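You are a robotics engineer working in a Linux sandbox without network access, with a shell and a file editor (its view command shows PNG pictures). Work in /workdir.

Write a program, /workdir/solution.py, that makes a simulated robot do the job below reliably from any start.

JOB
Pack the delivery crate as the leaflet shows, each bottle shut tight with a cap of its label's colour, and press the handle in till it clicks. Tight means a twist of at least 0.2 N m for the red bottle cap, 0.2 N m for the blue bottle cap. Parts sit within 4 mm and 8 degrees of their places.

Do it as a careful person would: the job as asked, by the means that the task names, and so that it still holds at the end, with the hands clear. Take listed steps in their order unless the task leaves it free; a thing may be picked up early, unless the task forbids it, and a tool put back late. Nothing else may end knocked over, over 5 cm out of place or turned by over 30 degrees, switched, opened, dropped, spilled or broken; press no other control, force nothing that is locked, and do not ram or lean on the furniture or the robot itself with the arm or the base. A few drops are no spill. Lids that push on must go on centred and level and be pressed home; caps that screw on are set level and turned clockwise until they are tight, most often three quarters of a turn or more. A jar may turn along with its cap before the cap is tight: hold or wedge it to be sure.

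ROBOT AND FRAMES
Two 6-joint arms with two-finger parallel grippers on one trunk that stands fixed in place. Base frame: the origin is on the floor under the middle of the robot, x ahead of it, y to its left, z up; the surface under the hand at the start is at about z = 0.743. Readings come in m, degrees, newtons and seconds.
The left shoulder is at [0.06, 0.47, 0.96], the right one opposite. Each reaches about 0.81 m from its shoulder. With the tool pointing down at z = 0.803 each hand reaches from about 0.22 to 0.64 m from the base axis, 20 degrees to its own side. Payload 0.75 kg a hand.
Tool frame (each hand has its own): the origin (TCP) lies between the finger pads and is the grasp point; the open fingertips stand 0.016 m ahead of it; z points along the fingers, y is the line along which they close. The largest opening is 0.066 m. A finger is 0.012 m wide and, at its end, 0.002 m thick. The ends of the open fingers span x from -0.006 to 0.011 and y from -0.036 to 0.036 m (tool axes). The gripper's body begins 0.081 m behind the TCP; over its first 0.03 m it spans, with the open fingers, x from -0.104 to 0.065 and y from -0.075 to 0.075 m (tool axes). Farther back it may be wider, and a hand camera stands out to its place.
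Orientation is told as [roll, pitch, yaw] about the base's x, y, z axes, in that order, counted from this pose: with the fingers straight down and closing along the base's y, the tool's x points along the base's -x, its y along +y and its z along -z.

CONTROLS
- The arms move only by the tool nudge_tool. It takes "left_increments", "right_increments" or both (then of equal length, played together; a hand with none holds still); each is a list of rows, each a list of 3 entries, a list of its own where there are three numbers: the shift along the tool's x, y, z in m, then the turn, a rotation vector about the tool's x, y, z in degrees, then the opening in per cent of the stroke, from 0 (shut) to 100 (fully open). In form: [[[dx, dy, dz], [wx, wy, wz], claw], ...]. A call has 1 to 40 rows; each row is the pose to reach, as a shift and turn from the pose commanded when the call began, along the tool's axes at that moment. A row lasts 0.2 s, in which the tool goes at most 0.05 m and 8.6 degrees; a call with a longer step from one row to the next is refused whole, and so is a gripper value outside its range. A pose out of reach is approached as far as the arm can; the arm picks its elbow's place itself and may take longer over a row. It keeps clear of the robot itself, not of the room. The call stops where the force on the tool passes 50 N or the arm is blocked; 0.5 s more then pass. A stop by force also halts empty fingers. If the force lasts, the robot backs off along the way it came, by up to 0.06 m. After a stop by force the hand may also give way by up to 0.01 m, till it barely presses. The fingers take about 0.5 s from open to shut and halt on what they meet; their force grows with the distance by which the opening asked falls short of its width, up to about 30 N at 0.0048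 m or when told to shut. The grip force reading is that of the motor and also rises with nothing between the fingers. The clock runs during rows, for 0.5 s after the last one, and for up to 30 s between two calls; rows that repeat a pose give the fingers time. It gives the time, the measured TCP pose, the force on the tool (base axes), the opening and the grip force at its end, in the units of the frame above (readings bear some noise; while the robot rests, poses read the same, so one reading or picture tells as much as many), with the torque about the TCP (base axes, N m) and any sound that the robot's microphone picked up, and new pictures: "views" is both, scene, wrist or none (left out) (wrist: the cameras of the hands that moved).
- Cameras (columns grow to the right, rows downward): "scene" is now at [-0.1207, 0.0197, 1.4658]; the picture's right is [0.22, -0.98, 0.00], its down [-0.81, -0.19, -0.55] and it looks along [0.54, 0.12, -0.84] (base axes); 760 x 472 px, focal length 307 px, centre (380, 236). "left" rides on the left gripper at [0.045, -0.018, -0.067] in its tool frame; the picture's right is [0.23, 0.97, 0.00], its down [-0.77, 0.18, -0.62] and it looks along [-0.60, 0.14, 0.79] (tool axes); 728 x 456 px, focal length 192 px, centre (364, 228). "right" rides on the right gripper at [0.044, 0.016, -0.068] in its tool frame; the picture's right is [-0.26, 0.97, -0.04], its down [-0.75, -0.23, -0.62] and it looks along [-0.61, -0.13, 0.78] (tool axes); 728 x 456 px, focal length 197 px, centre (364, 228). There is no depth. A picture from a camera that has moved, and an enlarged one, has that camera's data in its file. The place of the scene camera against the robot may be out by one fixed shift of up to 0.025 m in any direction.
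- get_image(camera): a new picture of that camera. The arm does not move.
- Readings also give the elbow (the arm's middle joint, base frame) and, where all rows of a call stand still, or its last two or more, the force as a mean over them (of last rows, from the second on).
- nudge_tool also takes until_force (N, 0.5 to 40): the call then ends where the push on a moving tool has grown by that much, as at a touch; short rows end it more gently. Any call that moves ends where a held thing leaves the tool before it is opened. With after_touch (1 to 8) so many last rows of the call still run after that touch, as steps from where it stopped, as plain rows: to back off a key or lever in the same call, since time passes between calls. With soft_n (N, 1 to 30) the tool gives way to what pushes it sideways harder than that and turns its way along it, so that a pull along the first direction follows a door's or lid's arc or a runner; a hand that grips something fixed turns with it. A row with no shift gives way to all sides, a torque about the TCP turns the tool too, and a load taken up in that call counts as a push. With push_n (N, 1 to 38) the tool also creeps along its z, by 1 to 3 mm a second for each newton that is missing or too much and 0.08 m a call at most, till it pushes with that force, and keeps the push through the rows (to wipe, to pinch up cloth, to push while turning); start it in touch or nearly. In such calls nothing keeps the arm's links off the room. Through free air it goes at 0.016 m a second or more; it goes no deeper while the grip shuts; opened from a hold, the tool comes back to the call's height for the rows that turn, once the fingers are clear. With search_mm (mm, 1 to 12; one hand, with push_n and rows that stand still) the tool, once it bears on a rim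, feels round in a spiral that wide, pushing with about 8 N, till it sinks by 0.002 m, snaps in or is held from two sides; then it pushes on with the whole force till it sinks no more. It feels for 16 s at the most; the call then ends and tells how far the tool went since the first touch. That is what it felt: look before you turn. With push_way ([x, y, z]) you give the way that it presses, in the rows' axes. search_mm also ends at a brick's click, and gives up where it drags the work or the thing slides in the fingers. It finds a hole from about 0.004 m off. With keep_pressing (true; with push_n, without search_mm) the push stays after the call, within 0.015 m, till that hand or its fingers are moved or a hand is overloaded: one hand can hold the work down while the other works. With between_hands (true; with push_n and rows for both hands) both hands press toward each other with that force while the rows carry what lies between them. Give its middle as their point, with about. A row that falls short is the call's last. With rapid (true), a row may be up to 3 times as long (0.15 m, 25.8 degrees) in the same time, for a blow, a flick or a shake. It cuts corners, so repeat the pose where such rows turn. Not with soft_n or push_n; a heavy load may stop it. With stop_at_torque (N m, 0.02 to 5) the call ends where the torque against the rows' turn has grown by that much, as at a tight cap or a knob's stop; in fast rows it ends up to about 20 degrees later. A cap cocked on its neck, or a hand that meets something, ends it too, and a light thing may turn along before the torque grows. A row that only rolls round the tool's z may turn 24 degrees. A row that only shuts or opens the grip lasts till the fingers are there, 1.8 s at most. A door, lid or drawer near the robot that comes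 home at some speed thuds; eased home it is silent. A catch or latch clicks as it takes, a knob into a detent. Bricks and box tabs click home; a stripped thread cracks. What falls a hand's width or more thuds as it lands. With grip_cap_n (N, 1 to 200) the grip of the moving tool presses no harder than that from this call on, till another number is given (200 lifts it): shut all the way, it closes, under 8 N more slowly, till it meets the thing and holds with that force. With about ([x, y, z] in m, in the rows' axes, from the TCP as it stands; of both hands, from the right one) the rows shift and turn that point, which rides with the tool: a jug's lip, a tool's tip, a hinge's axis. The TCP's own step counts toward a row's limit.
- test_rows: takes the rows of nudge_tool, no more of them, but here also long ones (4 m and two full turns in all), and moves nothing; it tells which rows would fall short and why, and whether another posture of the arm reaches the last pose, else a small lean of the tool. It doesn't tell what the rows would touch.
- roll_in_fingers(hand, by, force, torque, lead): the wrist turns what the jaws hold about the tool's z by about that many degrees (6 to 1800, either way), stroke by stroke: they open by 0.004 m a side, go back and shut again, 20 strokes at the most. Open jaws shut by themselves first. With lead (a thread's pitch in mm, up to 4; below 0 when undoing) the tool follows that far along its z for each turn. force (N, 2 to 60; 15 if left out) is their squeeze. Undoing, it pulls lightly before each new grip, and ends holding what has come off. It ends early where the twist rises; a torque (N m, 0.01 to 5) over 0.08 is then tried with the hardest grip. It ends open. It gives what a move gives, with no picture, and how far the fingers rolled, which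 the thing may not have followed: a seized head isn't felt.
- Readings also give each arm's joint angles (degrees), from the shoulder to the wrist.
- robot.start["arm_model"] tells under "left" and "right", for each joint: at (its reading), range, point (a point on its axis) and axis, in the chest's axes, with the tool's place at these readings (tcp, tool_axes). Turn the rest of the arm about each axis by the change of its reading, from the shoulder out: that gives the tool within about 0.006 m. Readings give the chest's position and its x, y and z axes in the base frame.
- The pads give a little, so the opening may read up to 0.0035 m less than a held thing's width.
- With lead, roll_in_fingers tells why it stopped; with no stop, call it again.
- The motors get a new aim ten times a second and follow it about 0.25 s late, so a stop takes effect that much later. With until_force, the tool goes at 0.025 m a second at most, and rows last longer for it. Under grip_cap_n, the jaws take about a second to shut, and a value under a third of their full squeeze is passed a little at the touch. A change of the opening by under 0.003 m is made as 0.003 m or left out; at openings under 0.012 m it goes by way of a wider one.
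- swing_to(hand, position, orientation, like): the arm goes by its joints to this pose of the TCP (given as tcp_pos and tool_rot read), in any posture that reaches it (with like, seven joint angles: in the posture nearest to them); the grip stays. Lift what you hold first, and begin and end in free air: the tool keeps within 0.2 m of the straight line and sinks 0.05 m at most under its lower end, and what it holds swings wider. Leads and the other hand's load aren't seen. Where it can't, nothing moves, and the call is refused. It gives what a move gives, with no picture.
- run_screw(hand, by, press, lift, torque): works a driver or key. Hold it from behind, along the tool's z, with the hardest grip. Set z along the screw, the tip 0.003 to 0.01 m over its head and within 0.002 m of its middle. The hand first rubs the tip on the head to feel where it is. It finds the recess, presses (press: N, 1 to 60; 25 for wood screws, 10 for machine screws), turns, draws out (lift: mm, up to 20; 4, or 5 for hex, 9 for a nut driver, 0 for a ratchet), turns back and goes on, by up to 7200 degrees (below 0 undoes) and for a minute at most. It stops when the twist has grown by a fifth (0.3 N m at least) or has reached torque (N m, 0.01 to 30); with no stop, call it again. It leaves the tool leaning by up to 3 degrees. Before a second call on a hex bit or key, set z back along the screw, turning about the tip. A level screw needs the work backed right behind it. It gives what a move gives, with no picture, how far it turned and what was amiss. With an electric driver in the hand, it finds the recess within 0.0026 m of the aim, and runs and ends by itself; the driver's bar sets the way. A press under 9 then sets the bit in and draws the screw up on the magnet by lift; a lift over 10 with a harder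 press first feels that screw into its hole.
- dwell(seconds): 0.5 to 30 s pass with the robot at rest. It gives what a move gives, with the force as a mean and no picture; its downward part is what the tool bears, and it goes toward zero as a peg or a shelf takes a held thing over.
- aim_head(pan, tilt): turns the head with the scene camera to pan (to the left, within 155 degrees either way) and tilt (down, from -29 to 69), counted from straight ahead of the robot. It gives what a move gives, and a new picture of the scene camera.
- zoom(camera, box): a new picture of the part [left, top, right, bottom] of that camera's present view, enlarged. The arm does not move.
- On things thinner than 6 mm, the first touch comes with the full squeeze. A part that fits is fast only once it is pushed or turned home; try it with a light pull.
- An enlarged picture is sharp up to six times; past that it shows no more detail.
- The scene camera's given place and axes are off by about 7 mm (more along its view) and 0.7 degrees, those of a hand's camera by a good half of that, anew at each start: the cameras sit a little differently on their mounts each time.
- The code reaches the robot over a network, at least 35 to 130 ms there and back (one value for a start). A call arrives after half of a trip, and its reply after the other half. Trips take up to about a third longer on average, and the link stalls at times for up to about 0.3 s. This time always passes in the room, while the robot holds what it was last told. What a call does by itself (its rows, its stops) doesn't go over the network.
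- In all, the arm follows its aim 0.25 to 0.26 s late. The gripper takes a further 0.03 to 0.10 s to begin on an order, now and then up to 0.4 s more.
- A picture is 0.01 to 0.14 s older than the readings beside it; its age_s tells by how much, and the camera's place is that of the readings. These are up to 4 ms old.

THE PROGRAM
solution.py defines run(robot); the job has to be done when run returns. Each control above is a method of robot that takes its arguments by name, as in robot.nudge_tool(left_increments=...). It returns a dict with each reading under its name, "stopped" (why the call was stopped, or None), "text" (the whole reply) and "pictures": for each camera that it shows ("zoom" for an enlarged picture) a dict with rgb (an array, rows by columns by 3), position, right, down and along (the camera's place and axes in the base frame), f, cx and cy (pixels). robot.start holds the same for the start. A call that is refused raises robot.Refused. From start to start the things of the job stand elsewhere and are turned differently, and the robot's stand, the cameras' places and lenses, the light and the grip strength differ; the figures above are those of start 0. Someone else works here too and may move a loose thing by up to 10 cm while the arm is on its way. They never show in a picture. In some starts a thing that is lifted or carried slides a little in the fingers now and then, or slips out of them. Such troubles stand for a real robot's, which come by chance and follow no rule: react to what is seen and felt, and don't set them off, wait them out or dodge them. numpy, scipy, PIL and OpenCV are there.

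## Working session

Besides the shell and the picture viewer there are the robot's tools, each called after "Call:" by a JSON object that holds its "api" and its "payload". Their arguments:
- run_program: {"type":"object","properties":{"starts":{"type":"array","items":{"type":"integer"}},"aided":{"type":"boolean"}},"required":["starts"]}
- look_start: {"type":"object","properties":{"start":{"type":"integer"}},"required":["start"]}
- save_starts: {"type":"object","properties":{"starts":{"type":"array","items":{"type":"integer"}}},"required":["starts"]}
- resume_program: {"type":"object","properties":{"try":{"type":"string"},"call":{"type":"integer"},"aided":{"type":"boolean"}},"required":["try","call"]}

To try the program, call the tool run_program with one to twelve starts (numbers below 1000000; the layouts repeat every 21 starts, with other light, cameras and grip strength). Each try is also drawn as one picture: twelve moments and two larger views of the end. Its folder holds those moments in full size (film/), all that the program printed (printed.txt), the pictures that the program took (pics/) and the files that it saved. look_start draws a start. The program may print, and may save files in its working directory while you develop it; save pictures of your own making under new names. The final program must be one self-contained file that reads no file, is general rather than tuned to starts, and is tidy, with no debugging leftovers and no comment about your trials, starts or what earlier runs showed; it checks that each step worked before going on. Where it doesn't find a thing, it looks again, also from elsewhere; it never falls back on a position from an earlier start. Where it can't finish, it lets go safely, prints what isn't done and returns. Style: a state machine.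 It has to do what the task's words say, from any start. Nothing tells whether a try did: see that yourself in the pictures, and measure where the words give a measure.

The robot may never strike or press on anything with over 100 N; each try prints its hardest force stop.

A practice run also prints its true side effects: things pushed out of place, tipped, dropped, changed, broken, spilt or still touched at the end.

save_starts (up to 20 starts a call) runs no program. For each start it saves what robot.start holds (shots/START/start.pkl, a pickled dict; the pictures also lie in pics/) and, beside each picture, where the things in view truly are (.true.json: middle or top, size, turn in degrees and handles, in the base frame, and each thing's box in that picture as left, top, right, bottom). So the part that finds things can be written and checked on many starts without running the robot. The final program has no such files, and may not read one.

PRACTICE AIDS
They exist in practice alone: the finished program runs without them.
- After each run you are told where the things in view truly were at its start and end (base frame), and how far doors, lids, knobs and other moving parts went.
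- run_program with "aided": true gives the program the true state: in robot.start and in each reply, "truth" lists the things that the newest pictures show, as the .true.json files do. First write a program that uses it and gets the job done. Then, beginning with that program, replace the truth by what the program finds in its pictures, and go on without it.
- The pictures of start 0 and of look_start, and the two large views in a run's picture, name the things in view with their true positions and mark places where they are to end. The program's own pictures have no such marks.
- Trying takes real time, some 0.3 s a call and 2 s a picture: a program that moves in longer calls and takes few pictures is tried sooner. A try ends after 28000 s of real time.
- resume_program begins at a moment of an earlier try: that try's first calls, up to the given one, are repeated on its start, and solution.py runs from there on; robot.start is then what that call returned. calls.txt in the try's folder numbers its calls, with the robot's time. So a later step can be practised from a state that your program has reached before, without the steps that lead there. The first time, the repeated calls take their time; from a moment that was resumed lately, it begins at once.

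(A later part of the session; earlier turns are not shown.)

Call:
{"api": "run_program", "payload": {"starts": [8417,8413,8416,9460,8400,8407,8412,8418]}}

```text
start 8417: the program ran to its end; ended at 1296 s after 1092 calls; force stops 0; side effects: none; picture: runs/065_start8417/film.png
truly, at the start (base frame, m): long divider middle [0.396, 0.295, 0.762], turned 52.0 degrees; short divider middle [0.354, 0.327, 0.767], turned 53.0 degrees; ice pack middle [0.282, 0.178, 0.783], turned -52.0 degrees; short divider middle [0.299, 0.345, 0.762], turned 55.0 degrees; ice pack middle [0.55, -0.155, 0.783], turned -149.0 degrees; black coffee bottle middle [0.434, 0.172, 0.803], turned 95.0 degrees; black coffee bottle middle [0.647, -0.195, 0.803], turned -127.0 degrees; milk coffee bottle middle [0.609, -0.057, 0.803], turned 32.0 degrees; milk coffee bottle middle [0.61, 0.18, 0.803], turned -164.0 degrees; red bottle cap middle [0.262, -0.135, 0.746], turned -25.0 degrees; red bottle cap middle [0.312, 0.028, 0.746], turned -175.0 degrees; blue bottle cap middle [0.649, 0.115, 0.746], turned 167.0 degrees; blue bottle cap middle [0.29, -0.048, 0.746], turned -107.0 degrees; carrying handle middle [0.415, -0.233, 0.748], turned -67.0 degrees; delivery crate middle [0.424, 0.013, 0.769], turned -110.0 degrees; slotted stand middle [0.354, 0.327, 0.748], turned -127.0 degrees
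truly, at the end (base frame, m): ice pack middle [0.453, 0.002, 0.793], turned 66.0 degrees; ice pack middle [0.4, 0.026, 0.793], turned 66.0 degrees; black coffee bottle middle [0.472, 0.044, 0.813], turned 64.0 degrees; black coffee bottle middle [0.418, 0.067, 0.813], turned -27.0 degrees; milk coffee bottle middle [0.382, -0.015, 0.813], turned 63.0 degrees; milk coffee bottle middle [0.435, -0.039, 0.813], turned 154.0 degrees; red bottle cap middle [0.418, 0.067, 0.872], turned -171.0 degrees; red bottle cap middle [0.472, 0.044, 0.872], turned 10.0 degrees; blue bottle cap middle [0.382, -0.015, 0.872], turned -14.0 degrees; blue bottle cap middle [0.435, -0.039, 0.872], turned 101.0 degrees; carrying handle middle [0.427, 0.014, 0.846], turned 66.0 degrees; blue drip filter middle [0.279, -0.424, 0.769], turned -117.0 degrees; slotted stand middle [0.351, 0.329, 0.748], turned -127.0 degrees; red drip filter middle [0.437, -0.424, 0.769], turned -61.0 degrees; gold filter lid middle [0.349, -0.494, 0.753], turned -45.0 degrees; gold drip filter middle [0.554, -0.419, 0.769], turned -84.0 degrees
bring: the right arm was stopped: stopped in row 3 (right hand): the held thing left the tool; the commanded pose is now the measured one
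bring: the right arm was stopped: stopped in row 4 (right hand): the held thing left the tool; the commanded pose is now the measured one
the red cap is tight at 0.59 N m
the blue cap is tight at 0.75 N m
the blue cap is tight at 0.71 N m
the red cap is tight at 0.71 N m
the handle has clicked in
the crate is packed

start 8413: the program ran to its end; ended at 1147 s after 998 calls; force stops 0; side effects: none; picture: runs/065_start8413/film.png
truly, at the start (base frame, m): long divider middle [0.374, 0.257, 0.763], turned 66.0 degrees; short divider middle [0.34, 0.272, 0.763], turned 66.0 degrees; ice pack middle [0.471, -0.261, 0.779], turned -177.0 degrees; short divider middle [0.306, 0.287, 0.763], turned 66.0 degrees; ice pack middle [0.452, 0.275, 0.779], turned -159.0 degrees; black coffee bottle middle [0.543, -0.028, 0.798], turned -1.0 degrees; black coffee bottle middle [0.505, 0.141, 0.798], turned 169.0 degrees; milk coffee bottle middle [0.319, 0.448, 0.798], turned -81.0 degrees; milk coffee bottle middle [0.6, -0.118, 0.798], turned 107.0 degrees; red bottle cap middle [0.258, 0.124, 0.742], turned 146.0 degrees; red bottle cap middle [0.292, 0.075, 0.742], turned -81.0 degrees; blue bottle cap middle [0.205, 0.234, 0.742], turned -52.0 degrees; blue bottle cap middle [0.212, -0.029, 0.742], turned -57.0 degrees; carrying handle middle [0.399, -0.132, 0.743], turned -86.0 degrees; delivery crate middle [0.393, 0.085, 0.765], turned -83.0 degrees; slotted stand middle [0.34, 0.272, 0.743], turned -114.0 degrees
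truly, at the end (base frame, m): long divider middle [0.394, 0.085, 0.766], turned 96.0 degrees; short divider middle [0.395, 0.069, 0.766], turned -174.0 degrees; ice pack middle [0.365, 0.083, 0.788], turned -84.0 degrees; short divider middle [0.392, 0.1, 0.766], turned -174.0 degrees; ice pack middle [0.422, 0.087, 0.788], turned -84.0 degrees; black coffee bottle middle [0.36, 0.127, 0.808], turned 4.0 degrees; black coffee bottle middle [0.418, 0.132, 0.808], turned -176.0 degrees; milk coffee bottle middle [0.427, 0.044, 0.808], turned -86.0 degrees; milk coffee bottle middle [0.369, 0.038, 0.808], turned 94.0 degrees; red bottle cap middle [0.418, 0.132, 0.867], turned 89.0 degrees; red bottle cap middle [0.36, 0.127, 0.867], turned 132.0 degrees; blue bottle cap middle [0.369, 0.038, 0.867], turned 26.0 degrees; blue bottle cap middle [0.427, 0.044, 0.867], turned 4.0 degrees; carrying handle middle [0.394, 0.085, 0.84], turned 96.0 degrees; red drip filter middle [0.407, -0.355, 0.763], turned -76.0 degrees; blue drip filter middle [0.264, -0.379, 0.763], turned -116.0 degrees
the blue cap is tight at 0.55 N m
the blue cap is tight at 0.69 N m
the red cap is tight at 0.72 N m
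the red cap is tight at 0.60 N m
the handle has clicked in
the crate is packed

start 8416: the program ran to its end; ended at 1515 s after 1255 calls; force stops 0; side effects: crate red1 cap was dropped, not set down; crate red1 cap was turned back after it was tightened; picture: runs/065_start8416/film.png
truly, at the start (base frame, m): long divider middle [0.366, 0.328, 0.759], turned 82.0 degrees; short divider middle [0.312, 0.342, 0.765], turned 75.0 degrees; ice pack middle [0.53, 0.37, 0.781], turned -148.0 degrees; short divider middle [0.276, 0.352, 0.765], turned 75.0 degrees; ice pack middle [0.637, -0.189, 0.781], turned 33.0 degrees; black coffee bottle middle [0.431, 0.326, 0.8], turned -56.0 degrees; black coffee bottle middle [0.29, 0.076, 0.8], turned -90.0 degrees; milk coffee bottle middle [0.513, 0.489, 0.8], turned 2.0 degrees; milk coffee bottle middle [0.562, 0.187, 0.8], turned -110.0 degrees; red bottle cap middle [0.299, 0.212, 0.744], turned -68.0 degrees; red bottle cap middle [0.25, 0.159, 0.744], turned -160.0 degrees; blue bottle cap middle [0.283, 0.486, 0.744], turned 68.0 degrees; blue bottle cap middle [0.513, -0.242, 0.744], turned -13.0 degrees; carrying handle middle [0.401, -0.139, 0.745], turned -90.0 degrees; delivery crate middle [0.44, 0.157, 0.767], turned -80.0 degrees; slotted stand middle [0.312, 0.342, 0.745], turned -105.0 degrees
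truly, at the end (base frame, m): long divider middle [0.405, 0.12, 0.769], turned -48.0 degrees; ice pack middle [0.427, 0.14, 0.79], turned -49.0 degrees; short divider middle [0.395, 0.132, 0.769], turned -139.0 degrees; ice pack middle [0.384, 0.102, 0.79], turned 132.0 degrees; black coffee bottle middle [0.399, 0.173, 0.81], turned 42.0 degrees; black coffee bottle middle [0.416, 0.379, 0.761], turned 59.0 degrees; milk coffee bottle middle [0.457, 0.106, 0.81], turned -50.0 degrees; milk coffee bottle middle [0.414, 0.067, 0.81], turned -49.0 degrees; red bottle cap middle [0.399, 0.173, 0.869], turned -167.0 degrees; red bottle cap middle [0.448, 0.433, 0.761], turned -31.0 degrees; blue bottle cap middle [0.457, 0.106, 0.869], turned 29.0 degrees; blue bottle cap middle [0.414, 0.067, 0.869], turned -38.0 degrees; carrying handle middle [0.401, -0.139, 0.745], turned -90.0 degrees; delivery crate middle [0.406, 0.12, 0.767], turned -49.0 degrees; slotted stand middle [0.307, 0.344, 0.745], turned -104.0 degrees; blue drip filter middle [0.345, -0.31, 0.767], turned -98.0 degrees
grasp: the left arm was stopped: stopped in row 3 (left hand): the held thing left the tool; the commanded pose is now the measured one
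the blue cap is tight at 0.50 N m
the blue cap is tight at 0.55 N m
the red cap is tight at 0.52 N m
release: the red cap does not sit in its place
approach: the red cap is not where it was
enter: the red cap catches on the rim
recover: there is no place to put the red cap down
recover: there is no place to put the red cap down
recover: there is no place to put the red cap down
recover: there is no place to put the red cap down
recover: there is no place to put the red cap down
recover: there is no place to put the red cap down
not done: red cap, handle

start 9460: the program ran to its end; ended at 1415 s after 1251 calls; force stops 0; side effects: none; picture: runs/065_start9460/film.png
truly, at the start (base frame, m): long divider middle [0.411, 0.226, 0.764], turned 107.0 degrees; short divider middle [0.371, 0.214, 0.764], turned 107.0 degrees; ice pack middle [0.539, -0.298, 0.782], turned 54.0 degrees; short divider middle [0.331, 0.202, 0.764], turned 107.0 degrees; ice pack middle [0.66, -0.049, 0.782], turned -20.0 degrees; black coffee bottle middle [0.679, 0.2, 0.804], turned 3.0 degrees; black coffee bottle middle [0.655, -0.159, 0.804], turned -79.0 degrees; milk coffee bottle middle [0.656, -0.295, 0.804], turned 8.0 degrees; milk coffee bottle middle [0.527, 0.285, 0.804], turned -117.0 degrees; red bottle cap middle [0.517, 0.175, 0.74], turned -152.0 degrees; red bottle cap middle [0.324, 0.03, 0.74], turned -179.0 degrees; blue bottle cap middle [0.369, -0.098, 0.74], turned -91.0 degrees; blue bottle cap middle [0.51, -0.133, 0.74], turned 111.0 degrees; carrying handle middle [0.392, -0.264, 0.742], turned -85.0 degrees; slotted stand middle [0.371, 0.214, 0.742], turned -73.0 degrees; delivery crate middle [0.527, 0.018, 0.766], turned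 -117.0 degrees
truly, at the end (base frame, m): ice pack middle [0.556, 0.005, 0.792], turned 63.0 degrees; ice pack middle [0.498, 0.034, 0.792], turned -117.0 degrees; black coffee bottle middle [0.521, 0.078, 0.814], turned -31.0 degrees; black coffee bottle middle [0.58, 0.048, 0.814], turned -118.0 degrees; milk coffee bottle middle [0.534, -0.04, 0.814], turned 61.0 degrees; milk coffee bottle middle [0.476, -0.011, 0.814], turned 150.0 degrees; red bottle cap middle [0.521, 0.078, 0.88], turned 48.0 degrees; red bottle cap middle [0.58, 0.048, 0.88], turned 100.0 degrees; blue bottle cap middle [0.534, -0.04, 0.88], turned -174.0 degrees; blue bottle cap middle [0.476, -0.011, 0.88], turned -78.0 degrees; carrying handle middle [0.527, 0.019, 0.85], turned 63.0 degrees; blue drip filter middle [0.337, -0.426, 0.76], turned -92.0 degrees; red drip filter middle [0.442, -0.43, 0.76], turned -92.0 degrees; gold filter lid middle [0.295, -0.542, 0.746], turned -145.0 degrees; slotted stand middle [0.371, 0.214, 0.742], turned -73.0 degrees; blue filter lid middle [0.468, -0.524, 0.746], turned -129.0 degrees
the red cap is tight at 0.50 N m
the blue cap is tight at 0.66 N m
the blue cap is tight at 0.56 N m
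the red cap is tight at 0.92 N m
the handle has clicked in
the crate is packed

start 8400: the program ran to its end; ended at 356 s after 284 calls; force stops 0; side effects: none; picture: runs/065_start8400/film.png
truly, at the start (base frame, m): long divider middle [0.394, 0.233, 0.775], turned -102.0 degrees; short divider middle [0.354, 0.241, 0.775], turned 78.0 degrees; ice pack middle [0.482, 0.371, 0.792], turned -169.0 degrees; short divider middle [0.314, 0.249, 0.775], turned -102.0 degrees; ice pack middle [0.618, 0.081, 0.792], turned -132.0 degrees; black coffee bottle middle [0.655, 0.202, 0.814], turned -157.0 degrees; black coffee bottle middle [0.603, 0.273, 0.814], turned -136.0 degrees; milk coffee bottle middle [0.663, -0.086, 0.814], turned 57.0 degrees; milk coffee bottle middle [0.534, -0.224, 0.814], turned 103.0 degrees; red bottle cap middle [0.541, 0.193, 0.752], turned -50.0 degrees; red bottle cap middle [0.357, 0.447, 0.752], turned -148.0 degrees; blue bottle cap middle [0.37, -0.092, 0.752], turned -2.0 degrees; blue bottle cap middle [0.345, -0.036, 0.752], turned -106.0 degrees; carrying handle middle [0.393, -0.231, 0.754], turned -95.0 degrees; delivery crate middle [0.481, 0.056, 0.777], turned -91.0 degrees; slotted stand middle [0.354, 0.241, 0.754], turned -102.0 degrees
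truly, at the end (base frame, m): long divider middle [0.58, -0.004, 0.779], turned -127.0 degrees; short divider middle [0.57, -0.018, 0.779], turned -37.0 degrees; ice pack middle [0.606, -0.023, 0.803], turned -128.0 degrees; short divider middle [0.591, 0.01, 0.779], turned -37.0 degrees; ice pack middle [0.718, 0.033, 0.792], turned -85.0 degrees; black coffee bottle middle [0.655, 0.202, 0.814], turned -157.0 degrees; black coffee bottle middle [0.603, 0.273, 0.814], turned -136.0 degrees; milk coffee bottle middle [0.663, -0.086, 0.814], turned 57.0 degrees; milk coffee bottle middle [0.534, -0.224, 0.814], turned 103.0 degrees; red bottle cap middle [0.541, 0.193, 0.752], turned -50.0 degrees; red bottle cap middle [0.357, 0.447, 0.752], turned -148.0 degrees; blue bottle cap middle [0.37, -0.092, 0.752], turned -2.0 degrees; blue bottle cap middle [0.345, -0.036, 0.752], turned -106.0 degrees; carrying handle middle [0.393, -0.231, 0.754], turned -95.0 degrees; blue drip filter middle [0.316, -0.397, 0.773], turned -96.0 degrees; red drip filter middle [0.436, -0.393, 0.773], turned -91.0 degrees
plan: no hand can bring the ice pack
plan: no hand can bring the ice pack
plan: no hand can bring the ice pack
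plan: no hand can bring the ice pack
plan: no hand can bring the ice pack
plan: no hand can bring the ice pack
not done: ice pack, red bottle, red bottle, blue bottle, blue bottle, red cap, red cap, blue cap, blue cap, handle

start 8407: the program ran to its end; ended at 1229 s after 1132 calls; force stops 0; side effects: none; picture: runs/065_start8407/film.png
truly, at the start (base frame, m): long divider middle [0.375, 0.288, 0.772], turned -99.0 degrees; short divider middle [0.351, 0.283, 0.772], turned 79.0 degrees; ice pack middle [0.437, 0.152, 0.788], turned 104.0 degrees; short divider middle [0.313, 0.291, 0.772], turned 79.0 degrees; ice pack middle [0.615, 0.309, 0.788], turned -143.0 degrees; black coffee bottle middle [0.457, 0.308, 0.809], turned 104.0 degrees; black coffee bottle middle [0.575, 0.169, 0.809], turned 83.0 degrees; milk coffee bottle middle [0.641, -0.048, 0.809], turned 21.0 degrees; milk coffee bottle middle [0.659, -0.216, 0.809], turned 43.0 degrees; red bottle cap middle [0.294, 0.01, 0.75], turned -155.0 degrees; red bottle cap middle [0.26, -0.192, 0.75], turned 136.0 degrees; blue bottle cap middle [0.304, -0.081, 0.75], turned -134.0 degrees; blue bottle cap middle [0.355, 0.036, 0.75], turned 76.0 degrees; carrying handle middle [0.452, -0.262, 0.751], turned -86.0 degrees; slotted stand middle [0.351, 0.283, 0.751], turned -101.0 degrees; delivery crate middle [0.475, -0.01, 0.774], turned -108.0 degrees
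truly, at the end (base frame, m): ice pack middle [0.447, -0.002, 0.798], turned 72.0 degrees; ice pack middle [0.505, -0.021, 0.798], turned -108.0 degrees; black coffee bottle middle [0.461, 0.043, 0.819], turned 159.0 degrees; black coffee bottle middle [0.519, 0.023, 0.819], turned 70.0 degrees; milk coffee bottle middle [0.432, -0.046, 0.819], turned -22.0 degrees; milk coffee bottle middle [0.49, -0.065, 0.819], turned 70.0 degrees; red bottle cap middle [0.519, 0.023, 0.88], turned 138.0 degrees; red bottle cap middle [0.461, 0.043, 0.88], turned 172.0 degrees; blue bottle cap middle [0.49, -0.065, 0.88], turned 143.0 degrees; blue bottle cap middle [0.432, -0.046, 0.88], turned -70.0 degrees; carrying handle middle [0.475, -0.011, 0.852], turned 71.0 degrees; red drip filter middle [0.364, -0.452, 0.772], turned -56.0 degrees; blue drip filter middle [0.257, -0.403, 0.772], turned -106.0 degrees; gold filter lid middle [0.269, -0.506, 0.756], turned -87.0 degrees; slotted stand middle [0.35, 0.284, 0.751], turned -101.0 degrees; blue filter lid middle [0.384, -0.54, 0.756], turned -62.0 degrees
the red cap is tight at 0.61 N m
the red cap is tight at 0.53 N m
the blue cap is tight at 0.63 N m
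the blue cap is tight at 0.54 N m
the handle has clicked in
the crate is packed

start 8412: the program ran to its end; ended at 1161 s after 1005 calls; force stops 0; side effects: none; picture: runs/065_start8412/film.png
truly, at the start (base frame, m): long divider middle [0.374, 0.38, 0.776], turned 111.0 degrees; short divider middle [0.356, 0.368, 0.776], turned 114.0 degrees; ice pack middle [0.632, 0.024, 0.791], turned 63.0 degrees; short divider middle [0.323, 0.353, 0.776], turned 114.0 degrees; ice pack middle [0.475, 0.329, 0.791], turned -61.0 degrees; black coffee bottle middle [0.703, 0.23, 0.811], turned -156.0 degrees; black coffee bottle middle [0.367, 0.205, 0.811], turned 56.0 degrees; milk coffee bottle middle [0.544, 0.431, 0.811], turned -170.0 degrees; milk coffee bottle middle [0.659, -0.115, 0.811], turned -73.0 degrees; red bottle cap middle [0.447, -0.029, 0.755], turned 130.0 degrees; red bottle cap middle [0.404, 0.053, 0.755], turned -4.0 degrees; blue bottle cap middle [0.684, 0.096, 0.755], turned -81.0 degrees; blue bottle cap middle [0.367, 0.002, 0.755], turned -71.0 degrees; carrying handle middle [0.468, -0.17, 0.756], turned -83.0 degrees; delivery crate middle [0.53, 0.194, 0.778], turned -116.0 degrees; slotted stand middle [0.356, 0.368, 0.756], turned -66.0 degrees
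truly, at the end (base frame, m): ice pack middle [0.448, 0.202, 0.801], turned -113.0 degrees; short divider middle [0.48, 0.204, 0.779], turned 157.0 degrees; ice pack middle [0.501, 0.179, 0.801], turned -114.0 degrees; black coffee bottle middle [0.465, 0.242, 0.82], turned -116.0 degrees; black coffee bottle middle [0.518, 0.219, 0.82], turned 65.0 degrees; milk coffee bottle middle [0.483, 0.138, 0.82], turned 155.0 degrees; milk coffee bottle middle [0.43, 0.16, 0.82], turned -27.0 degrees; red bottle cap middle [0.465, 0.242, 0.879], turned 105.0 degrees; red bottle cap middle [0.518, 0.219, 0.879], turned 2.0 degrees; blue bottle cap middle [0.43, 0.16, 0.879], turned 164.0 degrees; blue bottle cap middle [0.483, 0.138, 0.879], turned -79.0 degrees; carrying handle middle [0.474, 0.19, 0.853], turned -113.0 degrees; slotted stand middle [0.354, 0.367, 0.756], turned -66.0 degrees; blue drip filter middle [0.449, -0.32, 0.775], turned -83.0 degrees; gold filter lid middle [0.455, -0.417, 0.761], turned -114.0 degrees; locking peg middle [0.494, -0.507, 0.755], turned -81.0 degrees
the blue cap is tight at 0.67 N m
the red cap is tight at 0.64 N m
the blue cap is tight at 0.70 N m
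the red cap is tight at 0.71 N m
the handle has clicked in
the crate is packed

start 8418: the program ran to its end; ended at 1223 s after 1120 calls; force stops 0; side effects: none; picture: runs/065_start8418/film.png
truly, at the start (base frame, m): long divider middle [0.336, 0.318, 0.762], turned 97.0 degrees; short divider middle [0.298, 0.313, 0.762], turned 97.0 degrees; ice pack middle [0.718, -0.101, 0.778], turned -10.0 degrees; short divider middle [0.26, 0.309, 0.762], turned 97.0 degrees; ice pack middle [0.661, -0.053, 0.778], turned -99.0 degrees; black coffee bottle middle [0.628, 0.279, 0.798], turned -72.0 degrees; black coffee bottle middle [0.612, 0.067, 0.798], turned 47.0 degrees; milk coffee bottle middle [0.433, 0.398, 0.798], turned 85.0 degrees; milk coffee bottle middle [0.497, 0.325, 0.798], turned -107.0 degrees; red bottle cap middle [0.37, 0.071, 0.741], turned -13.0 degrees; red bottle cap middle [0.312, 0.423, 0.741], turned -99.0 degrees; blue bottle cap middle [0.368, 0.155, 0.741], turned -59.0 degrees; blue bottle cap middle [0.399, -0.024, 0.741], turned 168.0 degrees; carrying handle middle [0.444, -0.146, 0.742], turned -70.0 degrees; slotted stand middle [0.298, 0.313, 0.742], turned -83.0 degrees; delivery crate middle [0.498, 0.164, 0.764], turned -85.0 degrees
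truly, at the end (base frame, m): long divider middle [0.495, 0.162, 0.766], turned 92.0 degrees; ice pack middle [0.466, 0.162, 0.788], turned 92.0 degrees; ice pack middle [0.524, 0.164, 0.788], turned 92.0 degrees; black coffee bottle middle [0.523, 0.209, 0.808], turned -90.0 degrees; black coffee bottle middle [0.464, 0.207, 0.808], turned 89.0 degrees; milk coffee bottle middle [0.467, 0.116, 0.808], turned 0.0 degrees; milk coffee bottle middle [0.527, 0.119, 0.808], turned -179.0 degrees; red bottle cap middle [0.523, 0.209, 0.868], turned -159.0 degrees; red bottle cap middle [0.464, 0.207, 0.868], turned 22.0 degrees; blue bottle cap middle [0.527, 0.119, 0.868], turned 79.0 degrees; blue bottle cap middle [0.467, 0.116, 0.868], turned 53.0 degrees; carrying handle middle [0.495, 0.163, 0.841], turned 92.0 degrees; blue drip filter middle [0.407, -0.324, 0.764], turned -84.0 degrees; slotted stand middle [0.297, 0.316, 0.742], turned -83.0 degrees; gold filter lid middle [0.442, -0.424, 0.747], turned -117.0 degrees; locking peg middle [0.487, -0.471, 0.742], turned -41.0 degrees
the blue cap is tight at 0.72 N m
the blue cap is tight at 0.68 N m
the red cap is tight at 0.56 N m
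the red cap is tight at 0.64 N m
the handle has clicked in
the crate is packed
```

```bash
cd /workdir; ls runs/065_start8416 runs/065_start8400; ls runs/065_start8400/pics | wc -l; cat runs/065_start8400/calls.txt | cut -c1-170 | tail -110
```

```text
runs/065_start8400:
calls.txt
film
film.png
pics
printed.txt
solution.py

runs/065_start8416:
calls.txt
film
film.png
pics
printed.txt
solution.py
294
175 226.8 s get_image
176 235.7 s nudge_tool
177 241.0 s nudge_tool
178 242.2 s nudge_tool
179 244.6 s nudge_tool
180 245.6 s dwell
181 245.7 s zoom
182 245.7 s zoom
183 245.8 s get_image
184 248.3 s nudge_tool
185 249.4 s nudge_tool
186 250.6 s nudge_tool
187 251.7 s nudge_tool
188 252.7 s nudge_tool
189 253.8 s dwell
190 253.8 s zoom
191 253.9 s zoom
192 254.0 s get_image
193 255.9 s nudge_tool
194 256.9 s nudge_tool
195 258.4 s nudge_tool
196 259.6 s dwell
197 259.7 s zoom
198 259.7 s zoom
199 259.9 s get_image
200 261.1 s zoom
201 261.2 s get_image
202 261.5 s get_image
203 261.8 s zoom
204 262.6 s zoom
205 267.4 s nudge_tool
206 268.7 s nudge_tool
207 269.8 s dwell
208 269.8 s zoom
209 269.9 s zoom
210 270.0 s zoom
211 270.0 s zoom
212 270.1 s zoom
213 270.2 s get_image
214 270.3 s get_image
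215 270.7 s zoom
216 270.9 s zoom
217 275.1 s zoom
218 275.2 s get_image
219 275.4 s get_image
220 277.9 s swing_to
221 280.5 s nudge_tool
222 281.5 s dwell
223 281.6 s zoom
224 281.7 s zoom
225 281.7 s get_image
226 284.4 s nudge_tool
227 285.6 s nudge_tool
228 286.7 s nudge_tool
229 287.8 s dwell
230 287.9 s zoom
231 287.9 s zoom
232 288.0 s get_image
233 292.4 s nudge_tool
234 295.8 s nudge_tool
235 296.8 s dwell
236 296.9 s zoom
237 296.9 s zoom
238 297.0 s get_image
239 299.3 s nudge_tool
240 300.6 s nudge_tool
241 302.2 s nudge_tool
242 303.2 s dwell
243 303.3 s zoom
244 303.4 s zoom
245 303.4 s get_image
246 305.6 s nudge_tool
247 306.8 s nudge_tool
248 307.9 s nudge_tool
249 309.1 s nudge_tool
250 310.0 s nudge_tool
251 311.1 s dwell
252 311.1 s zoom
253 311.2 s zoom
254 311.3 s get_image
255 313.1 s nudge_tool
256 314.3 s nudge_tool
257 315.8 s nudge_tool
258 316.9 s dwell
259 316.9 s zoom
260 317.0 s zoom
261 317.1 s get_image
262 318.1 s zoom
263 318.2 s get_image
264 318.4 s get_image
265 324.8 s nudge_tool
266 325.8 s nudge_tool
267 331.1 s nudge_tool
268 332.3 s nudge_tool
269 333.4 s dwell
270 333.4 s zoom
271 333.5 s get_image
272 333.7 s get_image
273 339.0 s zoom
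274 339.1 s get_image
275 339.3 s get_image
276 344.8 s zoom
277 344.9 s get_image
278 345.1 s get_image
279 350.4 s zoom
280 350.5 s get_image
281 350.7 s get_image
282 356.1 s zoom
283 356.2 s get_image
284 356.4 s get_image
```

View /workdir/runs/065_start8400/film.png

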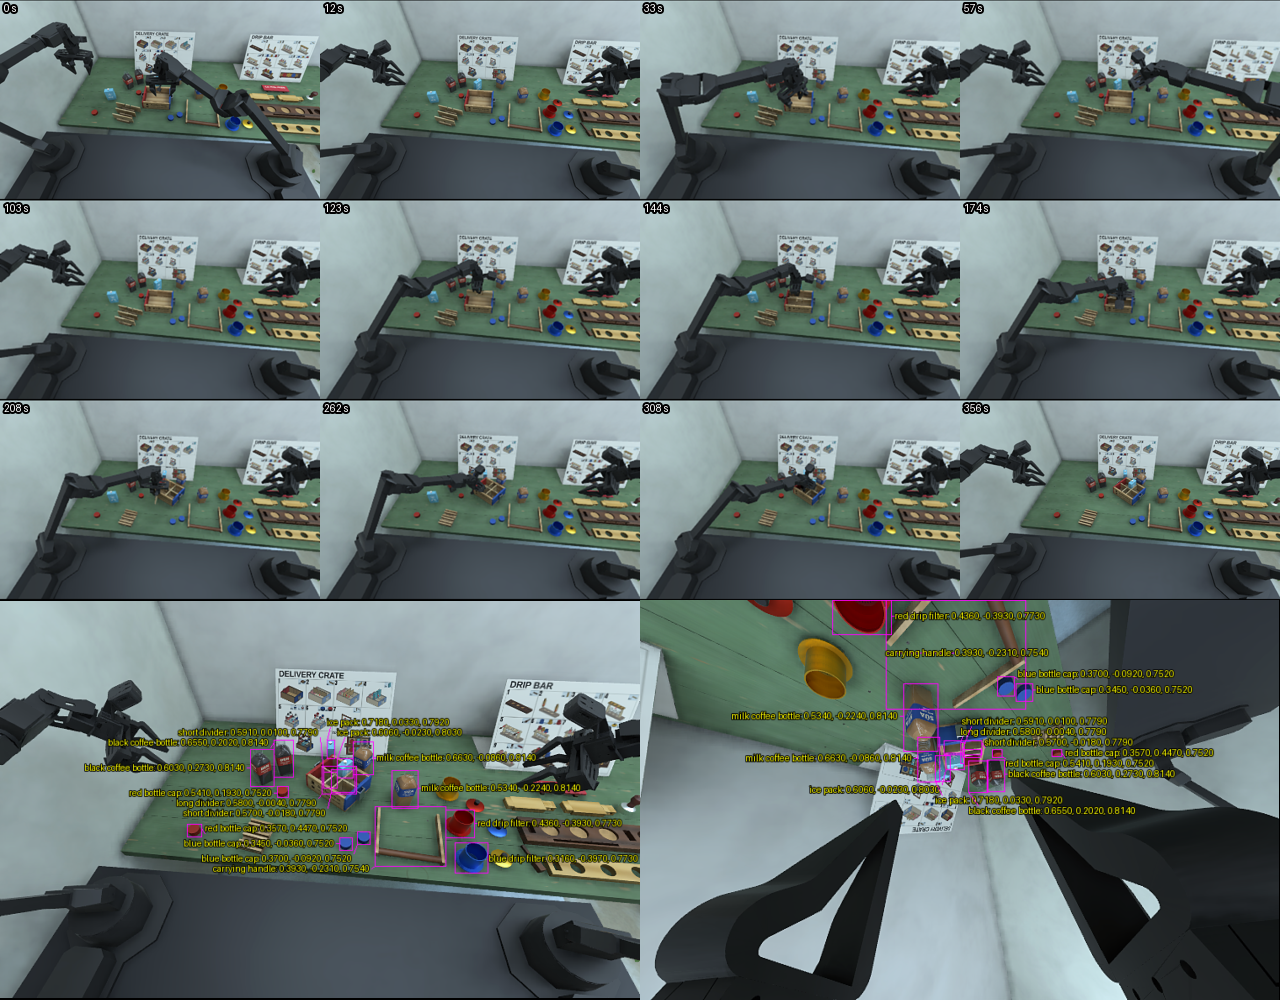

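View /workdir/runs/065_start8416/film.png

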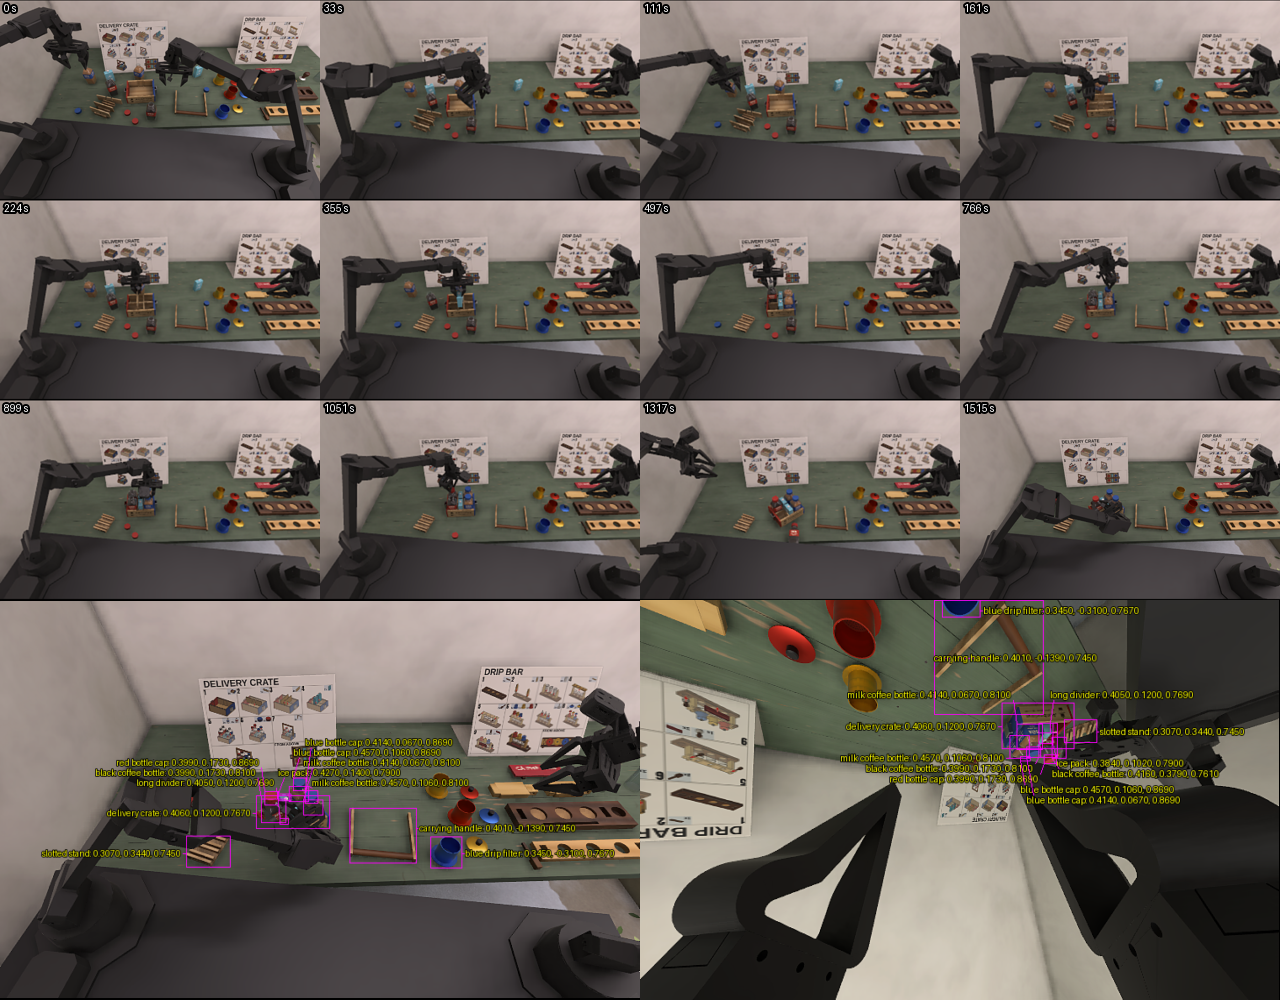

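```bash
cd /workdir && cat src/job.py
```

```text
# ---------------------------------------------------------------- the job

PATIENCE, RETRY_SHIFTS = 6, (0, 0.8, 1.6, 0, -0.8, 1.2, 0.4)
TIGHT, CAP_PITCH, HOLD_DOWN = 0.2, 3 * MM, 12
TROUBLES = Setback, ArithmeticError, IndexError, ValueError


@dataclass(eq=False)
class Seat:
    """A place that the leaflet shows: in mm on the crate or on another seat's thing, and how deep the part goes in."""
    shape: Shape
    at: tuple
    yaw: float
    depth: float
    drop: float
    host: object = None
    thing: Body = None
    done: bool = False
    rounds: int = 0


def leaflet():
    """The leaflet's steps in their order, each with its seats."""
    bottles = [Seat(BOTTLE[colour], (48 * end, 30.8 * s, FLOOR), 0, 56, 105) for colour, end in ((RED, -1), (BLUE, 1)) for s in (-1, 1)]
    return [[Seat(LONG_DIVIDER, (0, 0, FLOOR), 0, 56, 72)],
            [Seat(SHORT_DIVIDER, (17 * s, 0, FLOOR), 90 * DEG, 56, 72) for s in (-1, 1)],
            [Seat(ICE_PACK, (0, 30.8 * s, FLOOR), 90 * DEG, 56, 72) for s in (-1, 1)],
            bottles,
            [Seat(CAP[bottle.shape.colour], (0, 0, 127), 0, 11, 30, bottle) for bottle in bottles],
            [Seat(HANDLE, (0, 0, 27.5), 0, 38, 58)]]


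def slip_spread(shape, first=False):
    """How a held thing may lie off its supposed pose, in the tool's axes."""
    flat = np.r_[3 * MM, 0.3 * MM * first, 3 * MM, 0.6 * DEG * first, 4 * DEG, 0.4 * DEG * first]
    return flat if shape in DIVIDERS else np.maximum(flat, loose(0.5 * MM, 2 * DEG))


class Job:
    """The state machine. Each state is a method that gives the next one."""

    def __init__(self, robot):
        self.rig = Rig(robot)
        self.place = Workplace(self.rig)
        self.planner = Planner(self.place)
        self.steps, self.seat, self.carry, self.origin = leaflet(), None, None, None
        self.seats, self.giving_up, self.unfound = sum(self.steps, []), False, set()
        self.tries, self.skid = 0, np.zeros(3)

    @property
    def arm(self):
        return self.carry.grip.arm

    @property
    def mm(self):
        return MM * self.place.crate.scale

    def host_of(self, seat):
        return seat.host.thing if seat.host else self.place.crate

    def goals_for(self, seat):
        count = seat.shape.symmetry or 24
        return [Frame(upright(*np.multiply(seat.at, self.mm), seat.yaw + 2 * math.pi * k / count), self.host_of(seat))
                for k in range(count)]

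    def loose_things(self, shape):
        return [thing for thing in self.place.all_of(shape) if all(thing is not seat.thing for seat in self.seats)]

    def travel(self, arm, q):
        arm.trim = np.eye(4)
        arm.follow(self.planner.route(arm, q))

    def park(self, arm):
        if not arm.at_home:
            self.travel(arm, arm.home)
            if not arm.load:
                arm.set_jaws(STROKE)

    def hand_at(self, height, shift=0.0, dip=0.0):
        """The hand's pose that holds the load so high over its goal, shifted and dipping toward the goal's x."""
        return shifted(self.carry.goal.pose, Z * height) @ pose(X * shift, rot(Y * dip)) @ inverse(self.arm.load.T)

    def load_offset(self):
        return step_to(self.carry.goal.pose, self.carry.thing.pose)

    def run(self, state):
        setbacks = collections.Counter()
        while state:
            try:
                state = state()
            except TROUBLES as setback:
                print(f"{state.__name__}: {setback}")
                setbacks[self.seat] += 1
                self.planner.failed += [self.carry] * (state in (self.grasp, self.bring, self.enter, self.sink))
                self.giving_up = setbacks[self.seat] >= PATIENCE
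                state = self.recover if setbacks[self.seat] < PATIENCE + 3 else self.abandon

    def survey(self):
        for arm in self.rig.arms:
            arm.follow(arm.sweep(arm.q, arm.home))
        self.place.survey()
        return self.plan

    def unblocking(self, thing):
        """A carry that takes away a small thing or the crate to make room around a thing, or None."""
        movable = [other for shape in SMALL_THINGS for other in self.loose_things(shape) if other is not thing]
        return self.planner.make_room(thing, movable + [self.place.crate])

    def clearing(self):
        """A carry that frees a cap which would be hard to take once the bottles stand in the crate, or None."""
        place, planner = self.place, self.planner
        if any(seat.thing for seat in self.steps[3]):
            return None
        bottles = [Body(seat.shape, self.goals_for(seat)[0].T, place.crate, place.crate.scale) for seat in self.steps[3]]
        for cap in self.loose_things(CAP[RED]) + self.loose_things(CAP[BLUE]):
            later = [thing for thing in place.obstacles(cap) if thing.shape not in (ICE_PACK, *DIVIDERS, *BOTTLE.values())]
            hemmed_in = len(list(itertools.islice(planner.free_grips(cap, later + bottles), 4))) < 4
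            if hemmed_in and (carry := planner.set_aside(cap, [place.crate]) or self.unblocking(cap)):
                return carry
        return None

    def filling(self, seat, things):
        """The best carry that fills a seat with one of the things or brings one nearer to it, or None."""
        planner, aim = self.planner, (self.goals_for(seat), seat.drop * self.mm)
        small = seat.shape in SMALL_THINGS
        carries = [planner.carry(thing, *aim, LYING_TOLL * (small and lean_of(thing.pose) > 20 * DEG)) for thing in things]
        if not any(carry and carry.cost < 4 for carry in carries):
            carries += [planner.relay(thing, *aim, int(not small or lean_of(thing.pose) > 2.5)) for thing in things]
        for handovers in (1, 2):
            if not any(carries) and seat.shape not in BOTTLE.values():
                carries = [planner.relay(thing, *aim, handovers) for thing in things]
        if not any(carries):
            carries = [planner.fetch(thing) or self.unblocking(thing) for thing in things]
        return min(filter(None, carries), key=lambda carry: carry.cost, default=None)

    def plan(self):
        seats = next(filter(None, ([seat for seat in step if not seat.done] for step in self.steps)), None)
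        if not seats or self.giving_up:
            return self.inspect
        self.seat = max(seats, key=lambda seat: bool(seat.thing) + min(norm(self.goals_for(seat)[0].pose[:3, 3] - arm.shoulder)
                                                                       for arm in self.rig.arms))
        if self.seat.thing:
            return self.tighten if self.seat.host else self.press
        self.place.take_stock(self.place.glance())
        if set(self.place.missing()) - self.unfound:
            return self.search
        if strays := self.place.strays():
            fitting = [thing for thing in strays if thing.shape is self.seat.shape]
            self.carry = self.filling(self.seat, fitting) or self.planner.set_aside(strays[0], [self.place.crate])
        else:
            self.carry = self.clearing() or self.filling(self.seat, self.loose_things(self.seat.shape))
        self.seat.rounds += 1
        if not self.carry or self.seat.rounds > 2 * PATIENCE:
            raise Setback(f"no hand can bring the {self.seat.shape.name}")
        return self.approach

    def search(self):
        for arm in self.rig.arms:
            self.park(arm)
        for effort in range(4):
            if self.place.missing() and (effort < 2 or self.seat.shape in self.place.missing()):
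                self.place.search(effort)
        self.unfound = set(self.place.missing())
        if not self.loose_things(self.seat.shape):
            self.unfound = set()
            raise Setback(f"the {self.seat.shape.name} is not in sight")
        return self.plan

    def approach(self):
        arm, thing, grip = self.arm, self.carry.thing, self.carry.grip
        other = self.rig.other(arm)
        if not other.load:
            self.park(other)
            arm.relax()
        arm.opening = grip.opening
        self.travel(arm, arm.joints(backed_off(thing.pose @ grip.T, STANDOFF)))
        level = not other.load and np.abs(thing.pose[2, :3]).max() > math.cos(1 * DEG)
        turn = 3 * DEG * (thing.shape.symmetry > 0 or abs(thing.pose[2, 2]) < 0.5)
        before = thing.skin
        if self.place.sight(arm, thing, sliding(3 * MM, turn, 0.5 * MM) if level else loose(2 * MM, 2 * DEG)) < 0.45:
            if not other.load and thing is not self.place.crate:
                self.place.lose(thing)
            raise Setback(f"the {thing.shape.name} is not where it was")
        return self.grasp if other.load or np.abs(thing.skin - before).max() < 5 * MM else self.plan

    def grasp(self):
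        arm, thing, grip = self.arm, self.carry.thing, self.carry.grip
        T, giver = thing.pose @ grip.T, self.rig.other(arm)
        if not giver.load:
            self.origin = Frame(inverse(self.place.table.T) @ thing.pose, self.place.table)
        arm.glide(backed_off(T, 0.03), T, speed=0.04)
        if not -4.5 * MM < arm.set_jaws(0) - grip.width < 2.5 * MM + 0.012 * (thing.shape is ICE_PACK):
            raise Setback(f"the fingers missed the {thing.shape.name}")
        thing.put(T @ inverse(grip.held), arm.hand)
        thing.T[1, 3] -= apply(thing.T @ grip.held, PAD)[1]
        arm.load, arm.load_width = thing, arm.width
        if thing is self.place.crate:
            return self.slide
        if giver.load:
            self.let_go(giver, 0.02)
            self.park(giver)
        else:
            arm.glide(*self.planner.lift_off(arm), speed=0.05)
        arm.load_width = arm.width
        if self.place.sight(arm, thing, slip_spread(thing.shape, True)) < 0.35:
            raise Setback(f"the {thing.shape.name} does not show in the fingers")
        askew = norm((apply(thing.pose @ grip.held, PAD) - apply(arm.hand.T, PAD))[:2]) > 5.5 * MM
        if askew and thing.shape in BOTTLE.values() and lean_of(self.origin.pose) < 5 * DEG:
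            self.carry.goal = self.origin
            return self.set_down
        return self.bring

    def slide(self):
        """Draw the crate over the table, as it may be too heavy to lift; then make up for what the arm has given."""
        arm, goal = self.arm, self.hand_at(0)
        with contextlib.suppress(Setback):
            arm.glide(goal, speed=0.02)
            arm.glide(shifted(goal, (goal - arm.hand.T)[:3, 3] * (1, 1, 0)), speed=0.02)
        return self.release

    def bring(self):
        if self.carry.onward:
            self.travel(self.arm, self.arm.joints(self.hand_at(0)))
            self.carry = self.carry.onward
            return self.approach
        self.check_reach(0, self.depth)
        self.travel(self.arm, self.arm.joints(self.hand_at(self.hover)))
        self.tries, self.rig.clicked = 0, False
        return self.enter if self.depth else self.set_down

    @property
    def depth(self):
        return self.seat.depth * self.mm if self.carry.goal.rides_on(self.place.crate) else 0.0

    @property
    def hover(self):
        return self.depth + 16 * MM

    def check_reach(self, *heights):
        if not all(self.arm.reaches(self.hand_at(height)) for height in heights):
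            raise Setback(f"the {self.arm.load.shape.name} cannot be put there as it lies in the fingers")

    def look_at_load(self):
        self.place.sight(self.arm, self.arm.load, slip_spread(self.arm.load.shape), *[self.place.crate] * bool(self.depth))
        self.check_reach(0)

    def again(self, state, trouble):
        self.tries += 1
        if self.tries >= len(RETRY_SHIFTS):
            raise Setback(f"the {self.carry.thing.shape.name} {trouble}")
        return state

    def set_down(self):
        self.look_at_load()
        self.arm.glide(self.hand_at(0), speed=0.02)
        self.arm.glide(self.hand_at(-1 * MM), speed=0.002, press=3)
        return self.release

    def foot_height(self):
        """How high the highest corner of the load's foot is over the goal."""
        load = self.carry.thing
        foot = load.shape.corners[load.shape.corners[:, 2] < load.shape.low[2] + 1 * MM]
        return load.point(foot)[:, 2].max() - self.carry.goal.pose[2, 3]

    def enter(self):
        """Bring the load's foot past the rim; where it skids over the rim instead, aim to the other side next time.

        A divider turns in the fingers if its far end catches, so that end leads, clear of its wall."""
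        arm, depth = self.arm, self.depth
        self.look_at_load()
        far_end = -math.copysign(arm.load.shape in DIVIDERS, apply(inverse(arm.load.T), PAD)[0])

        def at(height, lead):
            dip = 2.5 * MM * lead * far_end
            T = self.hand_at(depth + height * MM + abs(dip), -1.6 * MM * lead * far_end, dip / arm.load.shape.high[0])
            return shifted(T, -self.skid * RETRY_SHIFTS[self.tries] * MM)

        arm.hover_at(at(10, 1), 0.012)
        arm.hover_at(at(3, 1), 0.012)
        arm.glide(at(-5, 1), at(-7, 0.5), at(-11, 0), speed=0.012)
        self.look_at_load()
        if self.foot_height() < depth - 4.5 * MM:
            return self.sink
        self.skid = unit(self.load_offset()[:3] * (1, 1, 0))
        arm.glide(shifted(arm.hand.T, 0.015 * Z), self.hand_at(self.hover), speed=0.04)
        return self.again(self.enter, "catches on the rim")

    def sink(self):
        """Lower the load in steps till it bears on its seat."""
        arm = self.arm
        for height in np.linspace(self.load_offset()[2], 0, 2 + int(max(0, self.load_offset()[2]) / 0.016))[1:]:
            arm.glide(self.hand_at(height), speed=0.025)
            if self.load_offset()[2] > height + 6 * MM:
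                break
        else:
            arm.glide(self.hand_at(-2 * MM), speed=0.005, press=4)
            arm.lean(0)
        self.look_at_load()
        if self.foot_height() < 3 * MM:
            return self.release
        arm.glide(shifted(self.hand_at(self.foot_height() + 5 * MM), rot(Z * 2.4 * self.tries) @ X * 1.5 * MM), speed=0.02)
        return self.again(self.sink, "does not go home")

    def let_go(self, arm, play):
        arm.load = None
        arm.follow([arm.q])
        arm.set_jaws(arm.width + play)
        arm.glide(backed_off(arm.hand.T, STANDOFF), speed=0.06)

    def release(self):
        arm, thing, goal = self.arm, self.carry.thing, self.carry.goal
        thing.put(shifted(goal.pose, Z * max(0, self.load_offset()[2])) if self.depth else self.place.laid_down(thing), goal.parent)
        self.let_go(arm, 0.012)
        if self.depth:
            self.seat.thing, self.seat.done = thing, thing.shape in (ICE_PACK, *DIVIDERS, *BOTTLE.values())
            self.check_seat(arm)
        else:
            self.place.sight(arm, thing, sliding(3 * MM, 3 * DEG))
        return self.plan

    @property
    def sunk(self):
        """How far the present seat's thing has gone down from where it was set."""
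        return self.goals_for(self.seat)[0].T[2, 3] - self.seat.thing.T[2, 3]

    def tighten(self):
        """Screw a cap down stroke by stroke, leaning on it toward the end so that the crate stays put.

        It is tight when the twist is far over the mark, or over it while the pads slip or the crate turns."""
        cap = self.seat.thing
        arm, first, stroke = self.planner.stroke(cap)

        def at(angle, rise=0.0):
            return pose(cap.point(pinch_point(cap)) + Z * rise, rot(-Z * angle * DEG)) @ first

        def turn(start, end, pitch=0.0, press=0.0):
            angles = np.linspace(start, end, 2 + int(abs(end - start) / 8))[1:]
            arm.follow([arm.joints(at(angle, -pitch * (0.3 + angle / 360))) for angle in angles], press)
            return arm.twist

        self.park(self.rig.other(arm))
        arm.opening = CAP_OPENING
        self.travel(arm, arm.joints(at(0, 0.025)))
        self.check_seat(arm)
        arm.glide(at(0), speed=0.03)
        crate, friction, turned, stiff, tight = self.place.crate.pose, [], 0, [], False
        while not tight:
            if turned > 900:
                raise Setback(f"the {cap.shape.name} does not get tight")
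            friction.append(turn(0, 5))
            if abs(arm.set_jaws(0) - 35 * self.mm) > 4 * MM:
                raise Setback(f"the fingers missed the {cap.shape.name}")
            angle, twist = 5, 0
            while angle < stroke and not tight:
                pace = 5 if stiff or twist > 0.6 * TIGHT else 12 if turned > 330 or self.sunk > 2.8 * MM else 30
                step = min(stroke - angle, pace)
                twist = turn(angle, angle + step, CAP_PITCH, HOLD_DOWN * (pace < 30)) - np.mean(friction)
                angle, turned = angle + step, turned + step
                if twist > 1.15 * TIGHT:
                    stiff.append(twist)
                    self.check_seat(arm)
                    tight = twist > 2.5 * TIGHT or len(stiff) > 9 or step_to(crate, self.place.crate.pose)[5] < -2.5 * DEG
            if arm.press:
                arm.lean(0)
            arm.set_jaws(CAP_OPENING)
            self.check_seat(arm)
            if not tight:
                friction.append(-turn(angle, 0))
        arm.glide(at(angle, 0.025), speed=0.05)
        if self.sunk < 1.2 * MM and turned < 250:
            raise Setback(f"the {cap.shape.name} binds before it is down")
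        print(f"the {cap.shape.name} is tight at {max(stiff):.2f} N m")
        self.seat.done = True
        return self.plan

    def press(self):
        """Lean on the handle's bar with the fingertips, harder and harder, till it clicks."""
        handle = self.seat.thing
        arm, touch = self.planner.push(handle, Z * 169.8 * self.mm, 0.01)
        self.park(self.rig.other(arm))
        arm.opening = 0.01
        self.travel(arm, arm.joints(shifted(handle.pose @ touch, 0.02 * Z)))
        self.check_seat(arm)
        for height in (8 * MM, 0):
            arm.glide(shifted(handle.pose @ touch, Z * height), speed=0.02)
        for force in range(10, 43, 4):
            clicked = self.rig.clicked
            arm.lean(force)
            if clicked or norm(step_to(handle.pose @ touch, arm.hand.T)[:3]) > 0.012:
                break
        arm.lean(0)
        arm.glide(shifted(arm.hand.T, 0.025 * Z), speed=0.04)
        self.check_seat(arm)
        self.seat.done = self.rig.clicked or self.sunk > 0.65 * MM and force > 40
        if not self.seat.done:
            raise Setback("the handle did not click")
        print("the handle has clicked in" if self.rig.clicked else "the handle is down at its stop, though no click was heard")
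        return self.plan

    def check_seat(self, arm):
        """Look at the thing in the present seat. Where it is gone or stands proud, the seat counts as empty again."""
        seat, thing = self.seat, self.seat.thing
        shown = self.place.sight(arm, thing, sliding(0.7 * MM, 0.6 * DEG, 2.5 * MM), self.place.crate)
        offset = thing.pose[:3, 3] - self.goals_for(seat)[0].pose[:3, 3]
        if shown < 0.3 or offset[2] > 4 * MM or norm(offset) > (10 if seat.host else 5) * MM:
            seat.thing, seat.done = None, False
            if shown < 0.3:
                self.place.lose(thing)
            raise Setback(f"the {thing.shape.name} does not sit in its place")

    def touch_down(self, arm):
        """Lower the load till it bears on whatever lies under it."""
        for T in line_between(arm.hand.T, self.planner.landing(arm), 0.01):
            arm.glide(T, speed=0.03)
            if arm.hand.T[2, 3] > T[2, 3] + 4 * MM:
                return

    def still_holds(self, arm):
        """Whether the load is in the fingers as it was. One that has caught there otherwise is lowered, to be let go."""
        if arm.set_jaws(0) < 2.5 * MM:
            return False
        if abs(arm.width - arm.load_width) < 4 * MM and self.place.sight(arm, arm.load, 2 * slip_spread(arm.load.shape, True)) > 0.5:
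            return True
        self.touch_down(arm)
        return False

    def recover(self):
        """After a setback: take the empty hands away, and put down what is still held."""
        if self.place.ground is None:
            return self.report if self.giving_up else self.survey
        for arm in self.rig.arms:
            if arm.load and not self.still_holds(arm):
                self.place.lose(arm.load)
                arm.load = None
            if not arm.load and not arm.at_home:
                arm.set_jaws(min(STROKE, arm.width + 0.012))
                arm.glide(backed_off(arm.hand.T, 0.02), speed=0.05)
                self.park(arm)
        for arm in self.rig.arms:
            if arm.load:
                self.carry = self.planner.put_back(arm, self.origin)
                return self.bring
        return self.plan

    def abandon(self):
        """The last resort: put down what is held where it is, and take the hands away."""
        for arm in self.rig.arms:
            with contextlib.suppress(*TROUBLES):
                if arm.load:
                    self.touch_down(arm)
            with contextlib.suppress(*TROUBLES):
                if not arm.at_home or arm.load:
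                    self.let_go(arm, 0.012)
        return self.report

    def inspect(self):
        """With the hands clear, look once more at the parts that show."""
        for arm in self.rig.arms:
            self.park(arm)
        for self.seat in self.steps[4] + self.steps[5]:
            if self.seat.done:
                self.check_seat(self.rig.left)
        return self.report

    def report(self):
        undone = [seat.shape.name for seat in self.seats if not seat.done]
        print("not done: " + ", ".join(undone) if undone else "the crate is packed")


def run(robot):
    job = Job(robot)
    job.run(job.survey)
```

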